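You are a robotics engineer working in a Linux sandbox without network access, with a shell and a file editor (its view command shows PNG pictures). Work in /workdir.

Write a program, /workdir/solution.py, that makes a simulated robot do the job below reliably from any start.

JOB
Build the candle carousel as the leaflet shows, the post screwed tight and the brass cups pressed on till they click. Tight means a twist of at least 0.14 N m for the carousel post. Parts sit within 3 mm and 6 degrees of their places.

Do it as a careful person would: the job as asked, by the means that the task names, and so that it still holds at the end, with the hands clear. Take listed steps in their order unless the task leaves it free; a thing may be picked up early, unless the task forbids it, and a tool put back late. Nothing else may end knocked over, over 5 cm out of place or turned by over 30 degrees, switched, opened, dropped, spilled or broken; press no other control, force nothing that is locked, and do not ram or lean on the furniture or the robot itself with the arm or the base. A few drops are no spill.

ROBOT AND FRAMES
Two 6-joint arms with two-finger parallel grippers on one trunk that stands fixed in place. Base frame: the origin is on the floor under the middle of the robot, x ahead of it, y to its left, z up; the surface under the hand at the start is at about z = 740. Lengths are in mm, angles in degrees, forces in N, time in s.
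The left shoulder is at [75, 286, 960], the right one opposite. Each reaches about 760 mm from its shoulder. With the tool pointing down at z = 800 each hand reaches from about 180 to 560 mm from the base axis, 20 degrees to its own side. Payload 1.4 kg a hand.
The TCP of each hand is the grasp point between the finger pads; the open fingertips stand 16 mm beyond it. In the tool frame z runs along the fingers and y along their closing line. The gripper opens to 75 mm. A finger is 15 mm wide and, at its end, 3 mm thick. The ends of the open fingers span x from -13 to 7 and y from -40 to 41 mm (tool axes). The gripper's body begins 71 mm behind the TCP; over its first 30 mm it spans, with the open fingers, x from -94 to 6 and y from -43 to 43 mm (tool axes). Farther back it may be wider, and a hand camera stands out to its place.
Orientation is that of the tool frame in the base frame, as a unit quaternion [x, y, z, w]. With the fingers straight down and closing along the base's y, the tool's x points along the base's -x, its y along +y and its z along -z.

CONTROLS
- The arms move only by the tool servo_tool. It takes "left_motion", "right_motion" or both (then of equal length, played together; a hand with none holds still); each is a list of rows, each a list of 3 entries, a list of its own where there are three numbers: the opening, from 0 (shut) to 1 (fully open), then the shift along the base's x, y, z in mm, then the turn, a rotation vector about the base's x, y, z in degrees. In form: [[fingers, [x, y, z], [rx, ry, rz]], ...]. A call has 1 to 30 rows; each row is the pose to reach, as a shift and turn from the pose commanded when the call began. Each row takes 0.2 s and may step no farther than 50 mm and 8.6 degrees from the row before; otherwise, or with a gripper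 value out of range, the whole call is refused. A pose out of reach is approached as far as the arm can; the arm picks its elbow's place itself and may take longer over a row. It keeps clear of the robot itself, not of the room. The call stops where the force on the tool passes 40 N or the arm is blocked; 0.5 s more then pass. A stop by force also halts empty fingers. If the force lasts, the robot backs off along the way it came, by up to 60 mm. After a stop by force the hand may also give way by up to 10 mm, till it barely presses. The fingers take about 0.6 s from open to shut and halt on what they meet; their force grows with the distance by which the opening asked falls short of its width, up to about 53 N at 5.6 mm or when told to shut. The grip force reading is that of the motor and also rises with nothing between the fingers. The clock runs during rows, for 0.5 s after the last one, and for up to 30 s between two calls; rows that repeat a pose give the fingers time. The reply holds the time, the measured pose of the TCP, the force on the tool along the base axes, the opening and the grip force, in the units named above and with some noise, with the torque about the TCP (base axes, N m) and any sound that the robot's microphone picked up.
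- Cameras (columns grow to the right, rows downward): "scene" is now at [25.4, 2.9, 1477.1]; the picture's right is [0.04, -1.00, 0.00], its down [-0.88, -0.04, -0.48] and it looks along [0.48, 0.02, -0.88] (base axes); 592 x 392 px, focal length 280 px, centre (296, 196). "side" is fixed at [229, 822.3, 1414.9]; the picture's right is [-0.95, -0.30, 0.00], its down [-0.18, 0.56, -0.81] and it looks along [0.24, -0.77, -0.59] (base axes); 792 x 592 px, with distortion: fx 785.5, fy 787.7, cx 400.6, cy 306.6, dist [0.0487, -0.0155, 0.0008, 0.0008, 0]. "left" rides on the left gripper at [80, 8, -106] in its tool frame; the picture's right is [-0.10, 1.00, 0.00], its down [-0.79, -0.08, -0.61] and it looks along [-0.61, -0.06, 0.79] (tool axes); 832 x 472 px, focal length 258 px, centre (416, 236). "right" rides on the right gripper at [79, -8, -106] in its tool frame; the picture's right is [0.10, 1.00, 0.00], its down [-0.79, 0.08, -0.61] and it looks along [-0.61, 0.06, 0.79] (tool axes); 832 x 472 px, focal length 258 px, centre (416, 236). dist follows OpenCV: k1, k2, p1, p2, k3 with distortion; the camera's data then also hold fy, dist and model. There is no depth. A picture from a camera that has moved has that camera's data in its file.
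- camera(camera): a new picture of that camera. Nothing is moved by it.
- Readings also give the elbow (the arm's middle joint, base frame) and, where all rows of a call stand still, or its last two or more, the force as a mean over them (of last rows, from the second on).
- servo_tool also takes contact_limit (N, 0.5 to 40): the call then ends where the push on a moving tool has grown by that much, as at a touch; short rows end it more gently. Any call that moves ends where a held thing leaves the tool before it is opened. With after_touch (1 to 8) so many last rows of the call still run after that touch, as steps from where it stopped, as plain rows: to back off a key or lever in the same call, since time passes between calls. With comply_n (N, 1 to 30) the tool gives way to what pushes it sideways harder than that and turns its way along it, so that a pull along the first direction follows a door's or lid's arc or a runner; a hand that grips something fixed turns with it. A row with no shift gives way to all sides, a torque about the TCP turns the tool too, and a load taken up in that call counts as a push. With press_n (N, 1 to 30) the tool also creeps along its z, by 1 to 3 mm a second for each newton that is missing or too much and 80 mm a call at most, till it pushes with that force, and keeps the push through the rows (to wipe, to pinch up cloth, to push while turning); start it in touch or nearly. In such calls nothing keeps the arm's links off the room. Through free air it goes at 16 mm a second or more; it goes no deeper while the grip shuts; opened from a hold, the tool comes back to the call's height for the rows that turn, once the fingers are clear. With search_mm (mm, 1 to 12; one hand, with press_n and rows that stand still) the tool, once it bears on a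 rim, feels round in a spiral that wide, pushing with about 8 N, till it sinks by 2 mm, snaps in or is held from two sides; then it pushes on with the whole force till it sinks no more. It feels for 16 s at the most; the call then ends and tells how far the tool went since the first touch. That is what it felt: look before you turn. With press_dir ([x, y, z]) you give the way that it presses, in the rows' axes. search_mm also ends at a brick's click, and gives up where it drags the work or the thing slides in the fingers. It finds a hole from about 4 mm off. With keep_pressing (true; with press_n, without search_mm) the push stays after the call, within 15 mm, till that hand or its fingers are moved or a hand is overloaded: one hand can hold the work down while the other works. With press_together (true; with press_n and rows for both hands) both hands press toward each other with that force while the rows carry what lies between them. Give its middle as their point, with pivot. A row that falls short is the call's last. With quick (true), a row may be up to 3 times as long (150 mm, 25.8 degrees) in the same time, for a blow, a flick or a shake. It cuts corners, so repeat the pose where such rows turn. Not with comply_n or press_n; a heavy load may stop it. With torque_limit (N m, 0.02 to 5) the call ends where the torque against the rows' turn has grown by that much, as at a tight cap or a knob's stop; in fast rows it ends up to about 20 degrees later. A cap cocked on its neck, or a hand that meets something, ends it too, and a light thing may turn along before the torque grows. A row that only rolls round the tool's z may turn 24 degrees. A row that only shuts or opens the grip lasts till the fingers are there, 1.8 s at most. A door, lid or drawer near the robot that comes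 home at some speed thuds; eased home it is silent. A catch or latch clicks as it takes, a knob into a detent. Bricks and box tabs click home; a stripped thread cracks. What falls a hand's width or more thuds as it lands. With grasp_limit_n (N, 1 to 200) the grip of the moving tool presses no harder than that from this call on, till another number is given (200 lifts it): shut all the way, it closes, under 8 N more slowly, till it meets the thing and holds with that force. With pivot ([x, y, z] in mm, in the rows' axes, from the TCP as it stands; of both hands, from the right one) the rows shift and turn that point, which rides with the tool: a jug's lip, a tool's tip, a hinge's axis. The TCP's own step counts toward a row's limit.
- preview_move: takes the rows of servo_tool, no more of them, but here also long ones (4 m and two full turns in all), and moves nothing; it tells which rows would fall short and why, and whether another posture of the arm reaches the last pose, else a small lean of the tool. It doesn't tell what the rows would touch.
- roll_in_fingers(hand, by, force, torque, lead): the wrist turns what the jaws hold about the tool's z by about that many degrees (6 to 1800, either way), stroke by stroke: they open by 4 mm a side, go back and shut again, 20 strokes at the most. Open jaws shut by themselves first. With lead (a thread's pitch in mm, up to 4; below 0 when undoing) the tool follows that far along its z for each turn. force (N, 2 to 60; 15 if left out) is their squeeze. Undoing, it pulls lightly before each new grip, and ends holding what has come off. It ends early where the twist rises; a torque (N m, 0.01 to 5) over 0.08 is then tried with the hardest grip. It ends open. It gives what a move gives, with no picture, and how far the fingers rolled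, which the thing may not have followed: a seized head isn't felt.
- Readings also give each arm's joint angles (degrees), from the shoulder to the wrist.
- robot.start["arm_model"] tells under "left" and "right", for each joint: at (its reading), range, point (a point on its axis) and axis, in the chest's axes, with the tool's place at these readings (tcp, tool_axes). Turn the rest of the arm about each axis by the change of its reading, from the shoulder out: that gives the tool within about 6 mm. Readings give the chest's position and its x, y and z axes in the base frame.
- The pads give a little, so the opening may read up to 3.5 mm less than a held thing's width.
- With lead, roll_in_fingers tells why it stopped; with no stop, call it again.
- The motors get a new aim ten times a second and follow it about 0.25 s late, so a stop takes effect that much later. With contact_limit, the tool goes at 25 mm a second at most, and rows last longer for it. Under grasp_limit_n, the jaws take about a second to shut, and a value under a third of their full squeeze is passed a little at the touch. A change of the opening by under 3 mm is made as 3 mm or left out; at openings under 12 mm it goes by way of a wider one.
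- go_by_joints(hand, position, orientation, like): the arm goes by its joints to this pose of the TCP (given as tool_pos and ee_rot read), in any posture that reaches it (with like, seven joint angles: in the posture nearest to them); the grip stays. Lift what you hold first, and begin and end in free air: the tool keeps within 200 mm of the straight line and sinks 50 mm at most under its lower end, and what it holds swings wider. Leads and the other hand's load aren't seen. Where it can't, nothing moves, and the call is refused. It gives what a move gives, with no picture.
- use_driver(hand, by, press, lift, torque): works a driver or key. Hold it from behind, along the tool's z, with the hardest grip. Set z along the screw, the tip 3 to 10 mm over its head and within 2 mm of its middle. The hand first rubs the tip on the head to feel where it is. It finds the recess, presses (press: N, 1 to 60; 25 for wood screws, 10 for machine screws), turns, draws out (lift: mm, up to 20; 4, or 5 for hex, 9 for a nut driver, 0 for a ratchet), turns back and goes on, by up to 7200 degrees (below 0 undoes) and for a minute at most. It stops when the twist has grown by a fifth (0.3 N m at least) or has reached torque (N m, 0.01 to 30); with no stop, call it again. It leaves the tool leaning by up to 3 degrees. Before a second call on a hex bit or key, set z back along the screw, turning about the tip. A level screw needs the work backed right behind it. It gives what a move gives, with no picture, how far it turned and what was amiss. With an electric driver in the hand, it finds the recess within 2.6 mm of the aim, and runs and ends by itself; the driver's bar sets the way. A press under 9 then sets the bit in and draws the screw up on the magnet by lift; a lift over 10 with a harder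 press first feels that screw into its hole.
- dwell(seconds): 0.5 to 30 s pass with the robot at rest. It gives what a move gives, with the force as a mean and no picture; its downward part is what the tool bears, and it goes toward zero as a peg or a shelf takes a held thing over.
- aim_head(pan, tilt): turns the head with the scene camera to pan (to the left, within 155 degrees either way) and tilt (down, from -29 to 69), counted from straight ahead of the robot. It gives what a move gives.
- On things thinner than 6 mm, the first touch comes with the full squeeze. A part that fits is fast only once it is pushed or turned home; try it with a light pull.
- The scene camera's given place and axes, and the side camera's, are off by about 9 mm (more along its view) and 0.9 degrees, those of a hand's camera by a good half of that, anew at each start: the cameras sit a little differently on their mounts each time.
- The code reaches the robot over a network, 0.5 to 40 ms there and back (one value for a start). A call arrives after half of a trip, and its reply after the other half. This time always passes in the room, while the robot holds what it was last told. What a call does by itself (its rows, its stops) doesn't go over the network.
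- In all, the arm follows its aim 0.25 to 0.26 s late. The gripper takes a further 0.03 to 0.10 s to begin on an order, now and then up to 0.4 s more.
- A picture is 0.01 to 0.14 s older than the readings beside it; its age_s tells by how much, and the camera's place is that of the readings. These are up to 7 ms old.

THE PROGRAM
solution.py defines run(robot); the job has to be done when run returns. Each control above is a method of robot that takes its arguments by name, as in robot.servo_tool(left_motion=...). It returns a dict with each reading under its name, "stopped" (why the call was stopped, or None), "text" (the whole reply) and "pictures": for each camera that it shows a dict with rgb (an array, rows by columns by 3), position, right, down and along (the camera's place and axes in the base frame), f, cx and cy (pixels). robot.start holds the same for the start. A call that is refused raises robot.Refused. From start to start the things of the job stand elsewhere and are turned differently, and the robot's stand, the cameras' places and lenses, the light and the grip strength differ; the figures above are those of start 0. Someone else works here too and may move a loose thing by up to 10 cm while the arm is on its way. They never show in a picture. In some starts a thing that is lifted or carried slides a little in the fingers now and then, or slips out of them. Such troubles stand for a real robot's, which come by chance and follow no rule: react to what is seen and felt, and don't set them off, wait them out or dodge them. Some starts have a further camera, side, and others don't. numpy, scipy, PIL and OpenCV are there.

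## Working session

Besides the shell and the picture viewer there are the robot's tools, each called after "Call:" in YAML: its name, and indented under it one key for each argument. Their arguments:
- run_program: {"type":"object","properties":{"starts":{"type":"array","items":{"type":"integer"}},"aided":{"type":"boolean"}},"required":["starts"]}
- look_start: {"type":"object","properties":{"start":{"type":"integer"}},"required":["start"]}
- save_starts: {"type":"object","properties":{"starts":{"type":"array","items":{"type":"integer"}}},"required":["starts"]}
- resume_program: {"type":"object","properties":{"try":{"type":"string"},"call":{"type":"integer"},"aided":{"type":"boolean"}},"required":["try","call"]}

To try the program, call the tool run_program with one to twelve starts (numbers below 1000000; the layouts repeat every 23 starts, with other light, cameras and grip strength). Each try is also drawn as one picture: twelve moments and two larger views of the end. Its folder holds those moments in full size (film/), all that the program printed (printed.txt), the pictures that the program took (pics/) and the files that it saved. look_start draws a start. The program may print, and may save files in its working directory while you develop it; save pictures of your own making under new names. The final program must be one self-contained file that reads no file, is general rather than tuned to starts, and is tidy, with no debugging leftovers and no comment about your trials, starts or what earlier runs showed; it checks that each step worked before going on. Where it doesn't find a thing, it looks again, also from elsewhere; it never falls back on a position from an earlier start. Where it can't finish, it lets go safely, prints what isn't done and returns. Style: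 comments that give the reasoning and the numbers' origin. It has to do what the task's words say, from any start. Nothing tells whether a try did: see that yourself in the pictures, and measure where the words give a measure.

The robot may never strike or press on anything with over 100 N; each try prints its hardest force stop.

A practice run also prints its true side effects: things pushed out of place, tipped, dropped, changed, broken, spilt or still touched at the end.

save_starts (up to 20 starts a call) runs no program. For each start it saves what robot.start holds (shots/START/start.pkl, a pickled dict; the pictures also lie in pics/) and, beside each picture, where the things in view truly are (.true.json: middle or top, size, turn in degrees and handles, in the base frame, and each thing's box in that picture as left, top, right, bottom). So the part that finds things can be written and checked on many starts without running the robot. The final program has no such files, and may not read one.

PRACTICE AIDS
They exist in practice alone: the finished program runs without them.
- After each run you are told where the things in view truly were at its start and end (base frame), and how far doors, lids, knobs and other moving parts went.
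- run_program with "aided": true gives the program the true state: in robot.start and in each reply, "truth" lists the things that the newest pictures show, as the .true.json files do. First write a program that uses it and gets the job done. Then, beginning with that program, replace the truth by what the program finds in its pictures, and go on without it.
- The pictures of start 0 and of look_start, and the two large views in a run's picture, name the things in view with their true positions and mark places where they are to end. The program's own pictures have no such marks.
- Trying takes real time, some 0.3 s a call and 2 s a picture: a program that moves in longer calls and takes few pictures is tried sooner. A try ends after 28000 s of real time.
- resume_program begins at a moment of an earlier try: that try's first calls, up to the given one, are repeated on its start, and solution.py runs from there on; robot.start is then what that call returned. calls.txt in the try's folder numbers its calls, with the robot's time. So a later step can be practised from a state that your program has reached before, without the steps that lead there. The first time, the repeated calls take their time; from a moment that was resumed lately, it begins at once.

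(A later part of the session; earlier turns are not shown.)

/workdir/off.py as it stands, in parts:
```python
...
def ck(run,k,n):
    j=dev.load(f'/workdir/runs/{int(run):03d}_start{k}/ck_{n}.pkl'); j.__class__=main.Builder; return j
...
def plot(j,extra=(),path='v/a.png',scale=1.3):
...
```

```bash
cd /workdir; export OMP_NUM_THREADS=1; grep -E "^(349|1065|1246) " runs/040_start34/trace.txt | cut -c1-900;  grep -E "^(329|362) " runs/040_start35/trace.txt | cut -c1-500; python see.py 40 34 | awk '($1>349 && $1<372)|| ($1>1065 && $1<1095)' | cut -c1-200; python - <<'E'
from off import *
a=plot(ck(40,35,553),path=None)[200:700,200:1000]; b=plot(ck(40,34,791),path=None)[100:600,600:1400]; c=plot(ck(40,34,1122),path=None)[0:500,600:1400]
cv2.imwrite('v/b.png',np.vstack([np.hstack([a,b]),np.hstack([c,c*0])]))
E
```

```text
349 stock [467.4 -62.5] po0 tr4 cu4 ca4 hu1 va6 []
349 tree r 3 =2.7 3s w27.6 0.2,-0.2,43.1' -2.6,-1.2,19.1' [ 1.7,2.2,11.8 2.0,1.9,11.8 1.9,1.4,11.9 1.4,0.9,12.4' 1.7,1.5,12.6 1.7,1.3,12.6 1.3,1.9,12.5 1.3,0.9,12.3' 2.6,0.4,12.3 1.1,2.6,12.5 2.6,0.8,12.4 ] 2.6,0.8,12.4 2.9,1.3,13.0 1.1,0.5,21.0' 3.6,-1.3,20.6' [ 0.8,0.4,7.4 0.6,-0.0,5.8 0.6,0.3,5.8 -0.2,-0.9,5.9' 0.6,-0.5,5.8 0.6,-0.1,5.7 0.8,-0.2,6.0 -0.1,-0.9,6.0' 0.7,-0.1,6.4 0.5,-0.1,6.2 0.9,-0.5,6.0 ] 0.9,-0.5,6.0 0.8,-0.9,6.5 -0.6,-1.4,19.7' 1.0,2.0,21.7' [ 1.2,3.3,12.5 1.4,3.1,12.6 1.6,2.6,12.7 0.3,1.6,12.9' 1.3,2.1,12.9 -0.5,3.6,12.9 1.3,1.3,12.5 0.4,1.6,12.9' 1.6,2.1,12.8 1.1,3.0,13.1 1.5,2.6,13.3 ] 1.5,2.6,13.3 1.5,4.3,14.6 -0.1,1.1,19.1' 1.0,2.3,21.5' [ 1.6,0.2,6.8 2.3,-0.8,6.8 1.8,-0.2,6.9 0.5,-0.8,5.8' 0.9,-1.1,5.3 0.1,0.2,5.0 1.5,-1.0,5.5 0.3,-1.1,5.9' 1.3,-1.2,5.8 0.7,-0.4,5.8 1.8,-0.8,5.9 ] 1.8,-0.8,5.9 1.6,-0.8,5.9 1.0,-3.2,20.3' 4.2,-0.9,22.9' [ 1.0,3.0,12.2 1.1,2.9,12
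1065 candle r 5 =2.1 2s w13.0 4.7,0.3,51.9' -0.8,-1.0,21.8' [ 1.2,1.2,11.1 -0.0,0.1,6.4 -0.6,0.5,6.3' ] -0.6,0.5,6.3 1.0,0.7,5.9 0.7,1.6,5.6 P3 6 0.8,1.6,5.1 chk [0. 0. 0.] 0.00 LOOSE TROUBLE a candle is not in its seat
1246 stock [464.7 -62.7] po0 tr0 cu0 ca2 hu1 va6 [('candle', 89), ('candle', 100)]
1246 candle r 20 =13.6 44s w12.8 -0.3,-5.0,45.0' -0.0,0.3,20.3' [ -0.1,1.9,13.1 -0.1,1.6,13.1 0.4,0.1,13.1 -0.0,0.9,13.2' -1.2,3.0,13.1 -0.5,2.2,13.2 -0.5,2.0,13.2 0.1,0.9,13.1' -0.3,1.8,13.3 -0.5,2.8,13.4 -0.3,0.3,12.9 ] -0.3,0.3,12.9 -0.3,0.1,13.0 -2.7,0.8,24.6' -0.4,-0.3,24.3' [ -0.0,3.3,12.8 0.0,2.4,12.5 -0.9,0.2,11.0 0.3,0.3,12.2' -0.5,3.1,12.4 0.6,1.4,12.0 -0.3,2.5,12.4 0.2,0.1,11.9' -0.8,1.5,12.0 -0.7,1.9,12.1 -0.4,1.2,12.2 ] -0.4,1.2,12.2 -0.6,1.6,12.3 -1.7,0.1,26.6' 1.1,0.8,26.2' [ 0.7,3.2,14.0 0.8,3.0,13.9 0.7,3.4,13.7 0.9,2.2,14.5' 0.2,2.9,14.5 0.3,3.1,14.4 0.3,2.8,14.7 0.9,2.1,14.3' 0.2,2.4,13.9 0.0,2.8,13.8 0.4,2.2,13.8 ] 0.4,2.2,13.8 0.5,3.0,14.7 -0.2,1.7,27.2' 1.9,-0.7,26.4' [ -0.2,0.1,11.9 -0.0,-0.9,11.9 0.5,-1.6,12.1 -0.1,-1.0,12.3' -0.5,-0.9,12.1 -0.0,0.5,11.9 -0.8,-0.2,7.2 -0.3,-0.1,6.4' ] -0.3,-0.1,6.4 -1.0,1.1,5.2 -1.0,1.2,0.6 P2 0 -1.0,1.2,0.6 chk [-0.2 -0.7  0.2] 0
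329 tree r 2 =4.8 14s w27.6 -0.0,0.8,40.0' -1.6,2.2,19.7' [ -2.9,0.5,4.2 -1.7,0.6,2.2 0.3,-0.6,7.3' -1.8,0.8,4.9 0.5,-0.6,5.3' -1.7,2.1,3.4 -1.7,2.2,3.2 -0.9,1.4,3.8 1.0,-0.3,3.5' -0.2,0.8,3.1 -0.3,0.9,3.3 -0.3,1.2,2.8 1.2,-0.2,2.8' ] 1.2,-0.2,2.8 0.3,0.8,2.3 0.8,0.0,1.7 P2 4 0.8,0.0,1.7 chk [-1.6  0.8  1.7] 0.88
362 tree l 7 =6.3 12s w27.9 0.2,-4.0,43.7' 0.4,0.6,14.4' [ 0.2,0.0,6.3 0.0,-0.2,6.2 0.4,1.1,6.0 -0.1,1.2,5.9' -0.5,-0.1,5.9 -0.1,0.9,5.9 -0.5,-0.4,5.8 -0.3,1.0,5.7' -0.1,-0.0,5.8 0.3,2.0,5.8 -0.3,-0.0,5.9 ] -0.3,-0.0,5.9 -0.2,0.5,6.0 -2.8,2.0,21.2' 0.3,1.1,18.3' [ 2.4,-1.8,7.1 2.5,-1.6,7.2 1.8,-0.7,7.2 1.5,-1.4,7.2' 0.0,0.7,6.6 0.5,-0.9,6.4 0.4,-0.6,6.5 0.4,-0.3,6.4' 0.4,-1.0,6.5 0.6,-0.1,6.5 0.3,-1.2,6.6 ] 0.3,-1.2,6.6 0.4,-1.2,6.7 0.5,-0.7,24.0' 0.4,-1.7,18.9' [ 2.3,-1.3,7.3 2.4,-0.9,7.3 2.4,-
352 r as_planned TREE 0.92/61 [-0.2  0.8  0.8 -0.1  0.  -0.7]
355 r as_planned TREE 0.82/80 [-0.6 -0.2 -0.8  0.  -0.   0.6]
361 r observe TREE 0.72/61 [-0.2 -0.9  0.5 -1.7 -0.1  0. ] BASE 0.87/427 [-1.1 -1.6  0.1  0.1 -0.2 -0.1] BASE 0.87/426 [-1.1 -1.6  0.1  0.1 -0.2 -0.1]
363 r observe TREE 0.67/60 [-0.1 -1.1  0.5 -2.  -0.2  0. ] TREE 0.87/54 [-0.  -2.9  6.7  3.3 -0.7 -0.1] TREE 0.87/54 [-0.  -2.9  6.6  3.2 -0.6 -0.1] BASE 0.81/459 [ 1.3 -0.4  0.4  0.1 -0.1 -0.1]
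367 r observe TREE 0.76/54 [ 0.3 -0.2  0.1  0.  -0.3 -0. ] BASE 0.91/379 [ 0.1 -0.1 -0.7  0.   0.  -0.1]
371 r observe TREE 0.78/54 [ 0.2 -0.1  0.1  0.  -0.2 -0. ] BASE 0.91/380 [-0.8  0.6  0.  -0.   0.   0.2]
1067 r as_planned CANDLE 0.94/51 [ 5.5 -2.3  3.3 -0.   0.1 -1. ]
1070 r as_planned CANDLE 0.71/75 [-5.1  0.4  0.4 -0.  -0.  -0.6]
1079 r observe CANDLE 0.23/43 [ 0.3  0.4  0.   0.3 -0.4 -0. ] CANDLE 0.61/33 [ 3.2  2.   5.9  2.4 -3.9  0. ] CANDLE 0.75/28 [ 2.5  1.6  6.6  1.8 -2.3  0.1] BASE 0.85/493 [-1.5  0.1 -0.  -0.   0.1  0.5
1081 r observe CANDLE 0.70/30 [-0.3 -0.1 -0.  -0.1  0.3 -0. ] BASE 0.80/679 [ 0.4  0.9 -0.3  0.  -0.1  0. ] CUP 0.95/58 [-0.4 -0.   0.1  0.1  0.1  0. ]
1084 r observe CANDLE 0.00/9 [-0. -0.  0. -0.  0. -0.] CANDLE 0.10/6 [-0.3 -0.1  1.7 -0.2  0.7 -0. ] CANDLE 0.10/6 [-0.3 -0.1  1.9 -0.2  0.8 -0. ] BASE 0.74/727 [ 0.1 -0.3  0.2  0.  -0.  -0.1] CUP 0.9
1091 r install BASE 0.74/644 [-0.3  0.2  0.7 -0.1 -0.   0.1] CUP 0.44/119 [-0.4 -0.1  0.1  0.1  0.1 -0. ] CANDLE 0.00/62 [ 0.  0.  0.  0.  0. -0.]
```

View /workdir/v/b.png

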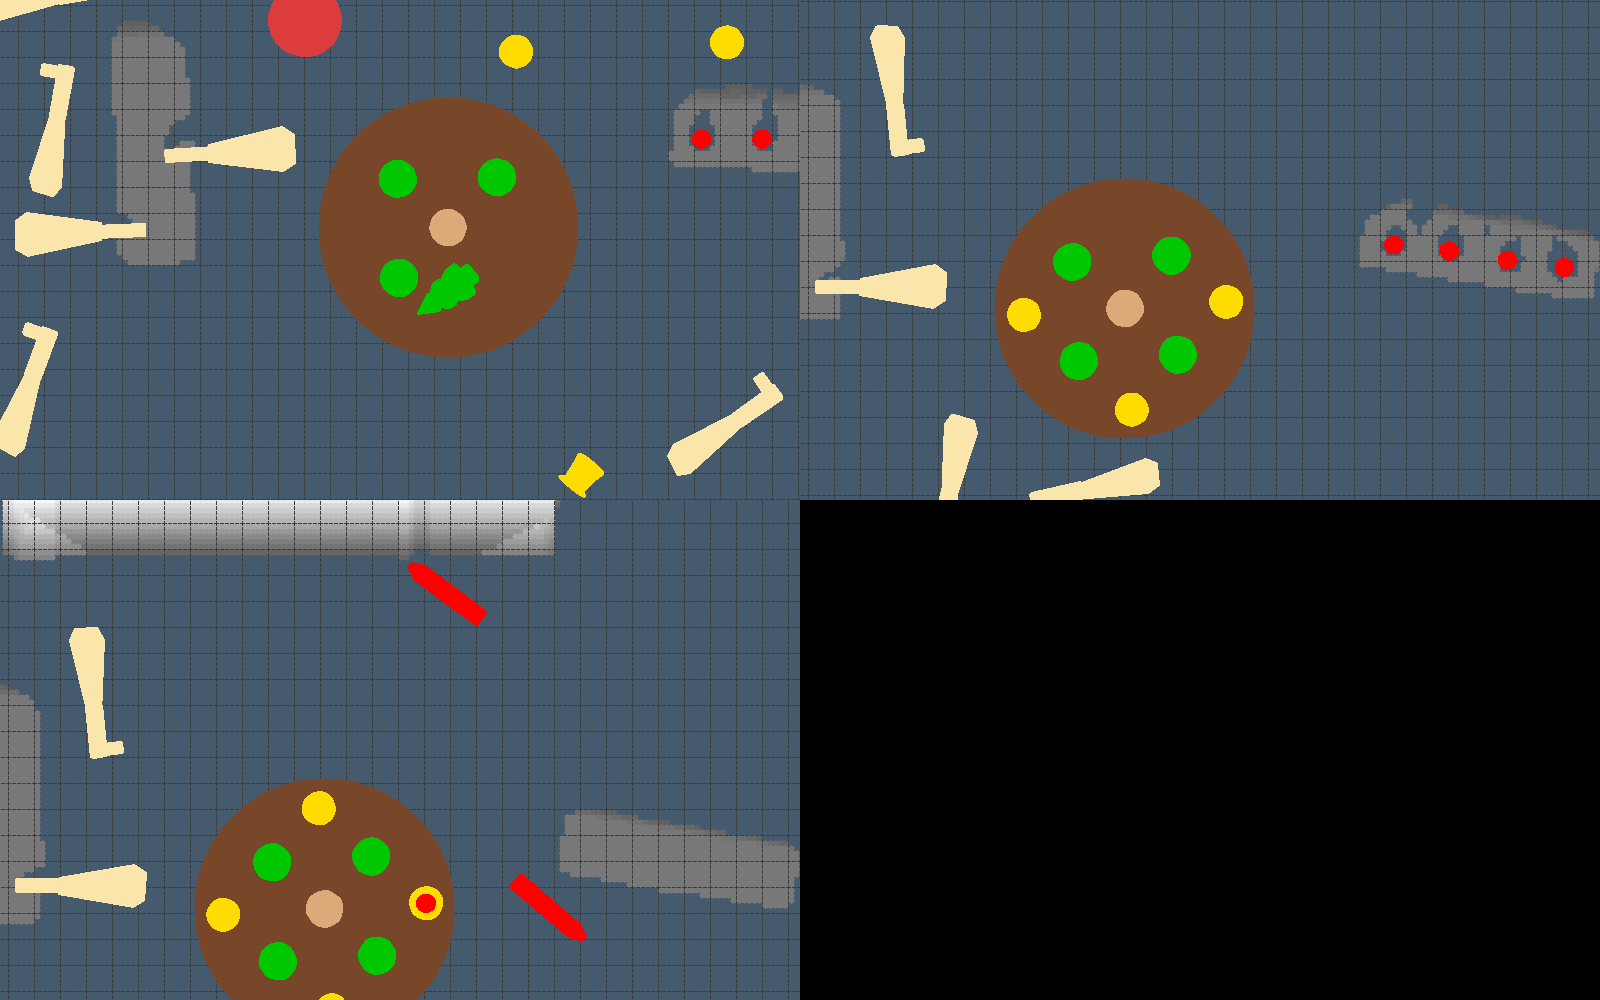

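```bash
cd /workdir; export OMP_NUM_THREADS=1; python see.py 40 34 355 361 367 383 1067 1070 1079 1081 1084 h=90 z=2.1 c=3;  python see.py 40 34 | awk '($1>372 && $1<420)' | cut -c1-150
```

```text
377 r observe TREE 0.87/54 [ 0.1 -0.   0.3  0.3 -0.1 -0. ] BASE 0.79/470 [ 1.2 -0.2  2.5  0.2 -0.2 -0.1] BASE 0.82/467 [ 1.2 -0.2  2.4  0.2 -0.2 -0.1]
379 r observe TREE 0.93/54 [ 0.1 -0.1  0.1  0.1 -0.1 -0. ] BASE 0.54/477 [-2.   0.9 -1.7 -0.3  0.3  0.3] BASE 0.86/478 [-2.   0.9 -1.7 -0.3  0.3  0.3]
383 r observe TREE 0.87/54 [ 0.1  0.2 -0.1  0.5 -0.1 -0. ] BASE 0.91/387 [ 0.   0.7 -0.3  0.2 -0.1 -0. ]
387 r observe TREE 0.87/54 [ 0.2  0.1 -0.1  0.5 -0.1  0. ] BASE 0.89/388 [ 0.2 -0.   0.1  0.  -0.  -0. ]
393 r observe TREE 0.87/54 [ 0.1 -0.   0.1  0.3 -0.  -0. ] BASE 0.87/473 [ 0.3 -0.7  1.4 -0.1  0.  -0.1] BASE 0.87/474 [ 0.3 -0.7  1.4 -0.1 -0.  -0.1]
395 r observe TREE 0.93/54 [ 0.1 -0.1  0.2  0.3 -0.  -0. ] BASE 0.86/468 [ 0.2 -1.1 -1.3  0.1  0.1 -0.1]
399 r observe TREE 0.85/55 [ 0.1 -0.   0.   0.3  0.  -0. ] BASE 0.88/420 [ 0.4  0.1 -0.3 -0.  -0.1  0. ]
403 r observe TREE 0.81/54 [ 0.2 -0.1  0.   0.3 -0.1 -0. ] BASE 0.87/419 [ 0.1 -0.9 -0.3 -0.1  0.1 -0.1]
409 r observe TREE 0.91/55 [ 0.  -0.   0.1  0.4  0.1 -0. ] BASE 0.87/452 [-1.2  0.6  1.  -0.1  0.1  0.1] BASE 0.87/452 [-1.2  0.6  1.  -0.1  0.1  0.1]
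411 r observe TREE 0.89/55 [0.1 0.  0.2 0.6 0.  0. ] BASE 0.86/466 [ 0.3  0.2 -0.5 -0.2 -0.1  0.2]
415 r observe TREE 0.84/55 [ 0.1  0.2 -0.1  0.6 -0.1  0. ] BASE 0.90/388 [ 0.7 -0.2  0.6  0.4 -0.1 -0.3]
419 r observe TREE 0.84/55 [ 0.1  0.2 -0.1  0.6  0.   0. ] BASE 0.89/388 [ 0.4 -0.7 -0.4 -0.   0.  -0. ]
```

View /workdir/v/a.png

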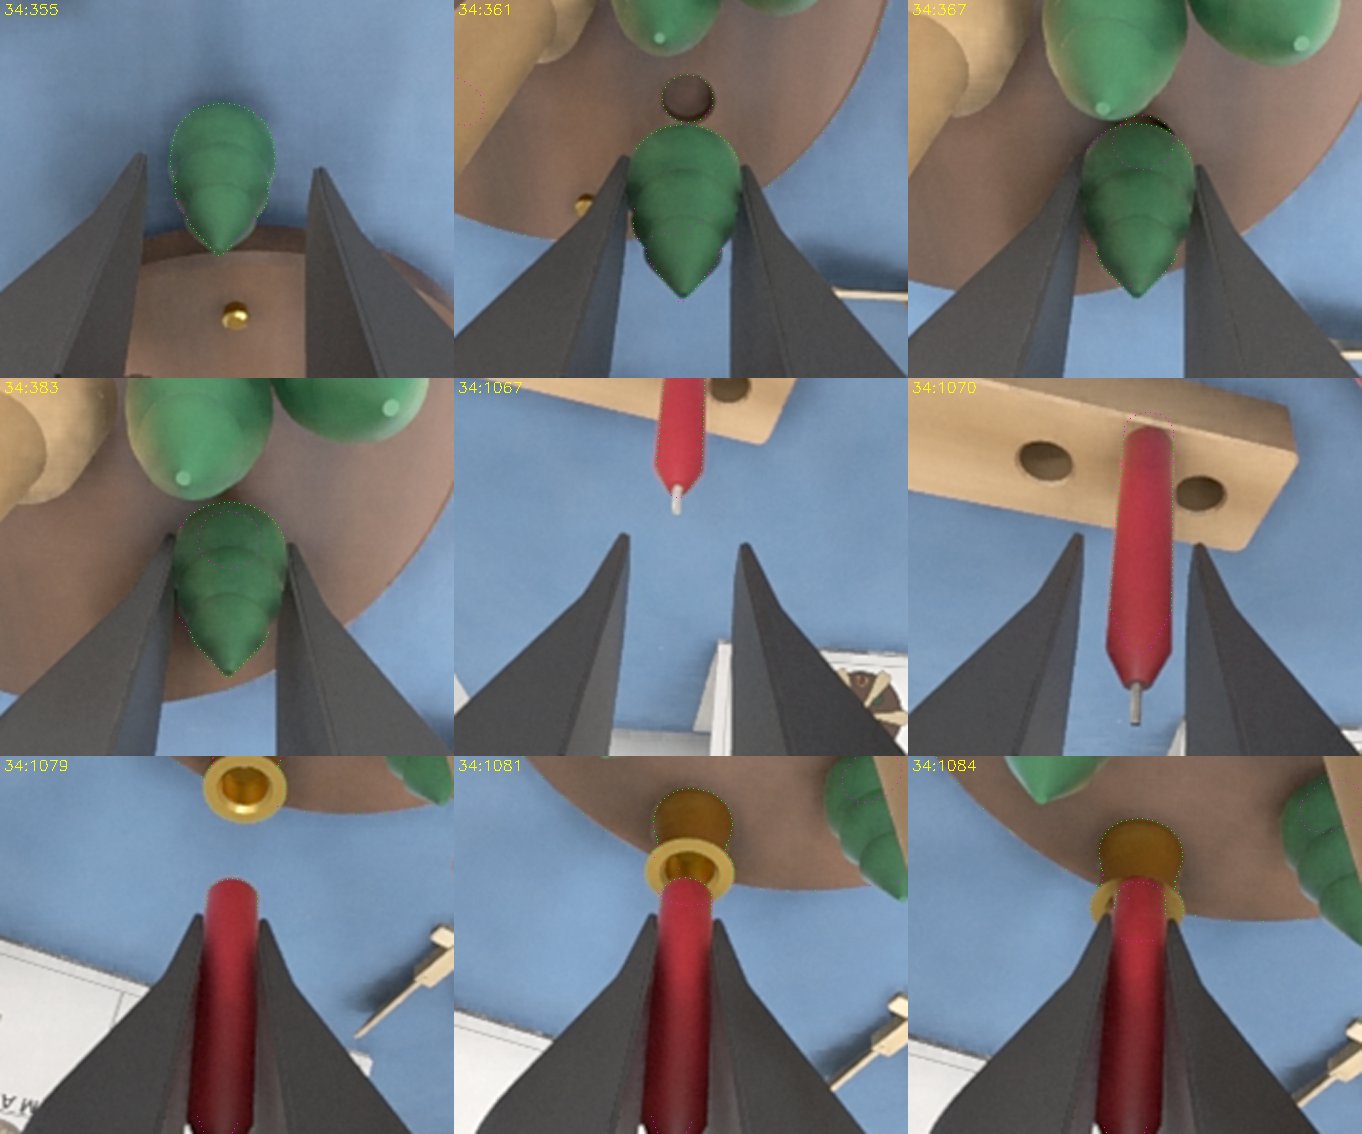

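```bash
cd /workdir && ls && wc -l src/*.py && cat drop.txt cap.txt && cat dev.py
```

```text
__pycache__
build.py
cap.txt
col.py
cs.py
cz.py
dev.py
drop.txt
dz.py
dz2.py
dz3.py
e.py
ed.py
exp1.py
exp2.py
exp3.py
exp4.py
exp5.py
f3.py
f4.py
f5.py
f6.py
f7.py
fing.py
fit0.py
fit1.py
fit2.py
fl.py
fm.py
fr.py
geo.py
geo1.py
geo2.py
geo3.py
geo4.py
geo5.py
geo6.py
hv.py
hy.py
hy2.py
jl.py
k1.py
k2.py
kin0.py
lg.py
lg2.py
main.py
mg.py
mon.txt
nr.py
o1.txt
o2.txt
o5.py
off.py
pf.py
pics
pr.py
prof.out
rec.py
resume.txt
rp.py
runs
see.py
shots
solution.py
src
src_036
src_039
start0
stub.py
sv.py
t.py
t2.py
t3.py
t4.py
tg.py
tr.sh
trk.py
truth.py
ts.py
u.py
u2.py
u3.py
v
vp.py
vw.py
   103 src/a_frames.py
   149 src/b_shapes.py
   258 src/c_vision.py
   261 src/d_arm.py
   109 src/e_calibrate.py
   183 src/f_parts.py
   162 src/g_world.py
   283 src/h_plan.py
   234 src/i_bench.py
   271 src/j_handle.py
   294 src/k_job.py
  2307 total
post tree tree cup cup candle candle hub vane vane
24
"development only: recording, checkpoints, overlays"
import pickle,os,sys,time,numpy as np,cv2,main
np.set_printoptions(precision=1,suppress=True,linewidth=190)
class Rec:
    def __init__(s,robot,n=0): s.r=robot; s.start=robot.start; s.Refused=robot.Refused; s.n=n; s.log=[]; s.shots=[]; s.marks={}
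    def __getattr__(s,name):
        if name.startswith('_'): raise AttributeError(name)
        def call(**k):
            r=getattr(s.r,name)(**k); s.n+=1; s.log.append((s.n,name,k,{a:b for a,b in r.items() if a!='pictures'})); return r
        return call
R=None
def install(robot,n=0):
    global R; R=Rec(robot,n); look=main.Arm.look; init=main.Fit.__init__
    def look2(a):
        s=look(a); s.rec=dict(n=R.n,arm=a.name,eye=s.eye,tool=s.tool,width=s.width,f=s.f,centre=s.centre,fits=[],tag=sys._getframe(1).f_code.co_name); R.shots.append(s.rec); return s
    def init2(f,shots,shape,prior,*a,**k):
        init(f,shots,shape,prior,*a,**k)
        if len(shots)==1 and hasattr(shots[0],'rec') and shots[0].rec['tag']!='pictures':
            name=[n for n,v in vars(main).items() if isinstance(v,main.Shape) and v.pieces is getattr(shape,'first',shape).pieces and v.mouths is getattr(shape,'first',shape).mouths]; shots[0].rec['fits'].append(dict(shape=name[0] if name else '?',pose=f.pose,prior=prior,share=f.share,count=f.count,doubt=f.doubt))
    main.Arm.look=look2; main.Fit.__init__=init2; return R
class P(pickle.Pickler):
    def persistent_id(s,o):
        if isinstance(o,Rec): return ('robot',)
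        if R and o is R.Refused: return ('none',)
        if isinstance(o,main.Kind): return ('kind',o.name)
        if isinstance(o,main.Shape): return ('shape',[n for n,v in vars(main).items() if v is o][0])
        if isinstance(o,main.Shot): return ('none',)
class U(pickle.Unpickler):
    def persistent_load(s,p): return R if p[0]=='robot' else main.KINDS[p[1]] if p[0]=='kind' else getattr(main,p[1]) if p[0]=='shape' else None
def mark(job,label=''):
    for a in job.arms: a.reply={k:v for k,v in a.reply.items() if k!='pictures'}
    with open(f'ck_{R.n}.pkl','wb') as f: P(f).dump(job)
    R.marks[R.n]=label
def load(path):
    j=U(open(path,'rb')).load(); j.__dict__.setdefault('last',None); j.__dict__.setdefault('shifted',j.__dict__.get('slid',False)); [a.__dict__.setdefault('adrift',False) for a in j.arms]; [p.seat.__dict__.setdefault('bias',0) for p in j.parts if p.seat]; j.__dict__.setdefault('fallen',set()); j.refused=R.Refused if R else None
    for p in j.parts:
        if len(p.failures)!=2*len(main.GRASPS[p.kind.name]): p.failures=np.zeros(2*len(main.GRASPS[p.kind.name]))
    c=j.clutter; tall=c[c[:,2]>740+86]; pts=np.vstack([main.apply(p.pose,p.shape.skin) for p in j.parts if p.kind.name in('vane','candle') and not p.seat]+[np.zeros((1,3))])
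    bad=tall[main.cKDTree(pts[:,:2]).query(tall[:,:2])[0]<20]
    if len(bad) and int(path.split('runs/')[1][:3])<36: j.clutter=c[~((main.cKDTree(bad[:,:2]).query(c[:,:2])[0]<1)&(c[:,2]>741))]
    return j
def save(): pickle.dump(dict(log=R.log,shots=R.shots,marks=R.marks),open('dev.pkl','wb'))
def begin(robot,cls):
    "a fresh job, or the checkpoint named in /workdir/resume.txt if this is a resumed try"
    if robot.start.get('clock',0)>0 or 'left_tool_pos' not in robot.start:
        def off(line):
            d,n=line.split(); j=load(f'/workdir/runs/{d}/ck_{n}.pkl'); S=robot.start
            if 'left_tool_pos' in S: return sum(main.norm(a.reading[:3,3]-S[a.name+'_tool_pos']) for a in j.arms)
            return min(main.norm((a.reading@a.given_mount)[:3,3]-S['pictures'][a.name]['position']) for a in j.arms if a.name in S['pictures'])
        d,n=min(open('/workdir/resume.txt').read().strip().split('\n'),key=off).split()
        install(robot,int(n)); job=load(f'/workdir/runs/{d}/ck_{n}.pkl'); job.__class__=cls; print('resumed',d,n); return job,True
    return cls(install(robot)),False
def trace(*a):
    with open('trace.txt','a') as f: print(*a,file=f)
class Stop(Exception): pass
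class J(main.Builder):
  def miss(s,leg):
    m=super().miss(leg); t='%.1f,%.1f,%.1f'%tuple(m[:3]); s.tr.append(t+"'"*(sys._getframe(1).f_code.co_name=='observe')); return m
  def slide_in(s,*a):
    s.tr.append('['); r=super().slide_in(*a); s.tr.append(']'); return r
  def due(s):
    n=super().due()
    if os.path.exists('/workdir/only.txt'):
      n=next(iter([k for k in open('/workdir/only.txt').read().split() if len(s.built(k))<main.KINDS[k].count]),None if s.tight else 'tree')
    return n
  def go(s,arm,posture,over=95):
    D=s.__dict__.setdefault('dropped',[]); want=open('/workdir/drop.txt').read().split() if os.path.exists('/workdir/drop.txt') else []
    p=arm.load
    if p and D.count(p.kind.name)<want.count(p.kind.name) and main.norm(arm.tool(posture)[:3,3]-s.base[:3,3])<190 and sys._getframe(2).f_code.co_name=='insert' and not getattr(p,'fell',0):
      p.fell=1; D.append(p.kind.name); path=main.route(arm,posture,s.room(),main.apply(p.held,p.shape.skin[:150]),over)
      k=int(len(path)*np.random.default_rng(R.n+int(s.base[0,3]*10)).uniform(.2,.7)); arm.follow(path[:k]); arm.load=None; arm.opening=arm.width+6; arm.follow(path[k:k+20]); raise main.Trouble('TEST drop of a '+p.kind.name)
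    return super().go(arm,posture,over)
  def press(s,leg,*a):
    n=R.n; r=super().press(leg,*a); s.tr+=['P%d%s%d'%(R.n-n,' ' if r else '! ',leg.arm.force[2])]*(R.n>n); return r
  def check(s,shot,part):
    p=part.pose
    try: return super().check(shot,part)
    finally: f=shot.rec['fits'][-1]; s.tr.append('chk %s %.2f%s'%(main.gap(f['pose'],f['prior'])[2:5],f['share'],'' if part.seat else ' LOOSE'))
  def turn_rotor(s,a):
    h=s.built('hub')[0]; p=h.pose; r=super().turn_rotor(a); s.tr.append('turn %d %s got %.0f'%(a,r,main.gap(h.pose,p)[5])); return r
  def retreat(s):
    if not getattr(s,'skip',0): super().retreat()
  def look_again(s,r):
    if r>int(open('/workdir/cap.txt').read()): mark(s); raise Stop
    if not s.__dict__.pop('skip',0): super().look_again(r)
  def take(s,leg):
    try: r=super().take(leg); s.tr+=[] if r else ['REPLAN']; return r
    finally: s.tr.append('w%.1f'%leg.arm.width)
  def step(s):
    mark(s)
    if os.path.exists('/workdir/stop.txt') and eval(open('/workdir/stop.txt').read()): raise Stop
    s.tr=[]; s.t0=time.time(); n=R.n
    try: super().step()
    except Exception as t: s.tr.append('TROUBLE %s'%t); raise
    finally: trace(n,*s.tr)
  def carry(s,leg):
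    s.tr+=[leg.part.kind.name,leg.arm.name[0],leg.choice%len(main.GRASPS[leg.part.kind.name]),'%s%.1f %.0fs'%('=' if leg.seat else '>',leg.cost,time.time()-s.t0)]; super().carry(leg)
  def screw(s,post):
    b=s.base; super().screw(post); s.tr+=['screw',main.gap(s.base,b)[[0,1,5]]]
  def take_stock(s,shots):
    super().take_stock(shots); trace(R.n,'stock',s.base[:2,3],*['%s%d'%(n[:2],len(s.loose(n))) for n in main.KINDS],[(p.kind.name,round(main.tilt(p.pose))) for p in s.parts if p.kind.round and main.tilt(p.pose)>10])
def go(robot,until=None):
    import traceback
    job,resumed=begin(robot,J)
    try:
        job.skip=resumed; job.build(); mark(job); job.stand_back(); print('built',[len(job.built(k)) for k in main.KINDS])
    except Stop: print('stopped',[len(job.built(k)) for k in main.KINDS])
    except Exception: print(traceback.format_exc()[-700:])
    finally: save()
```

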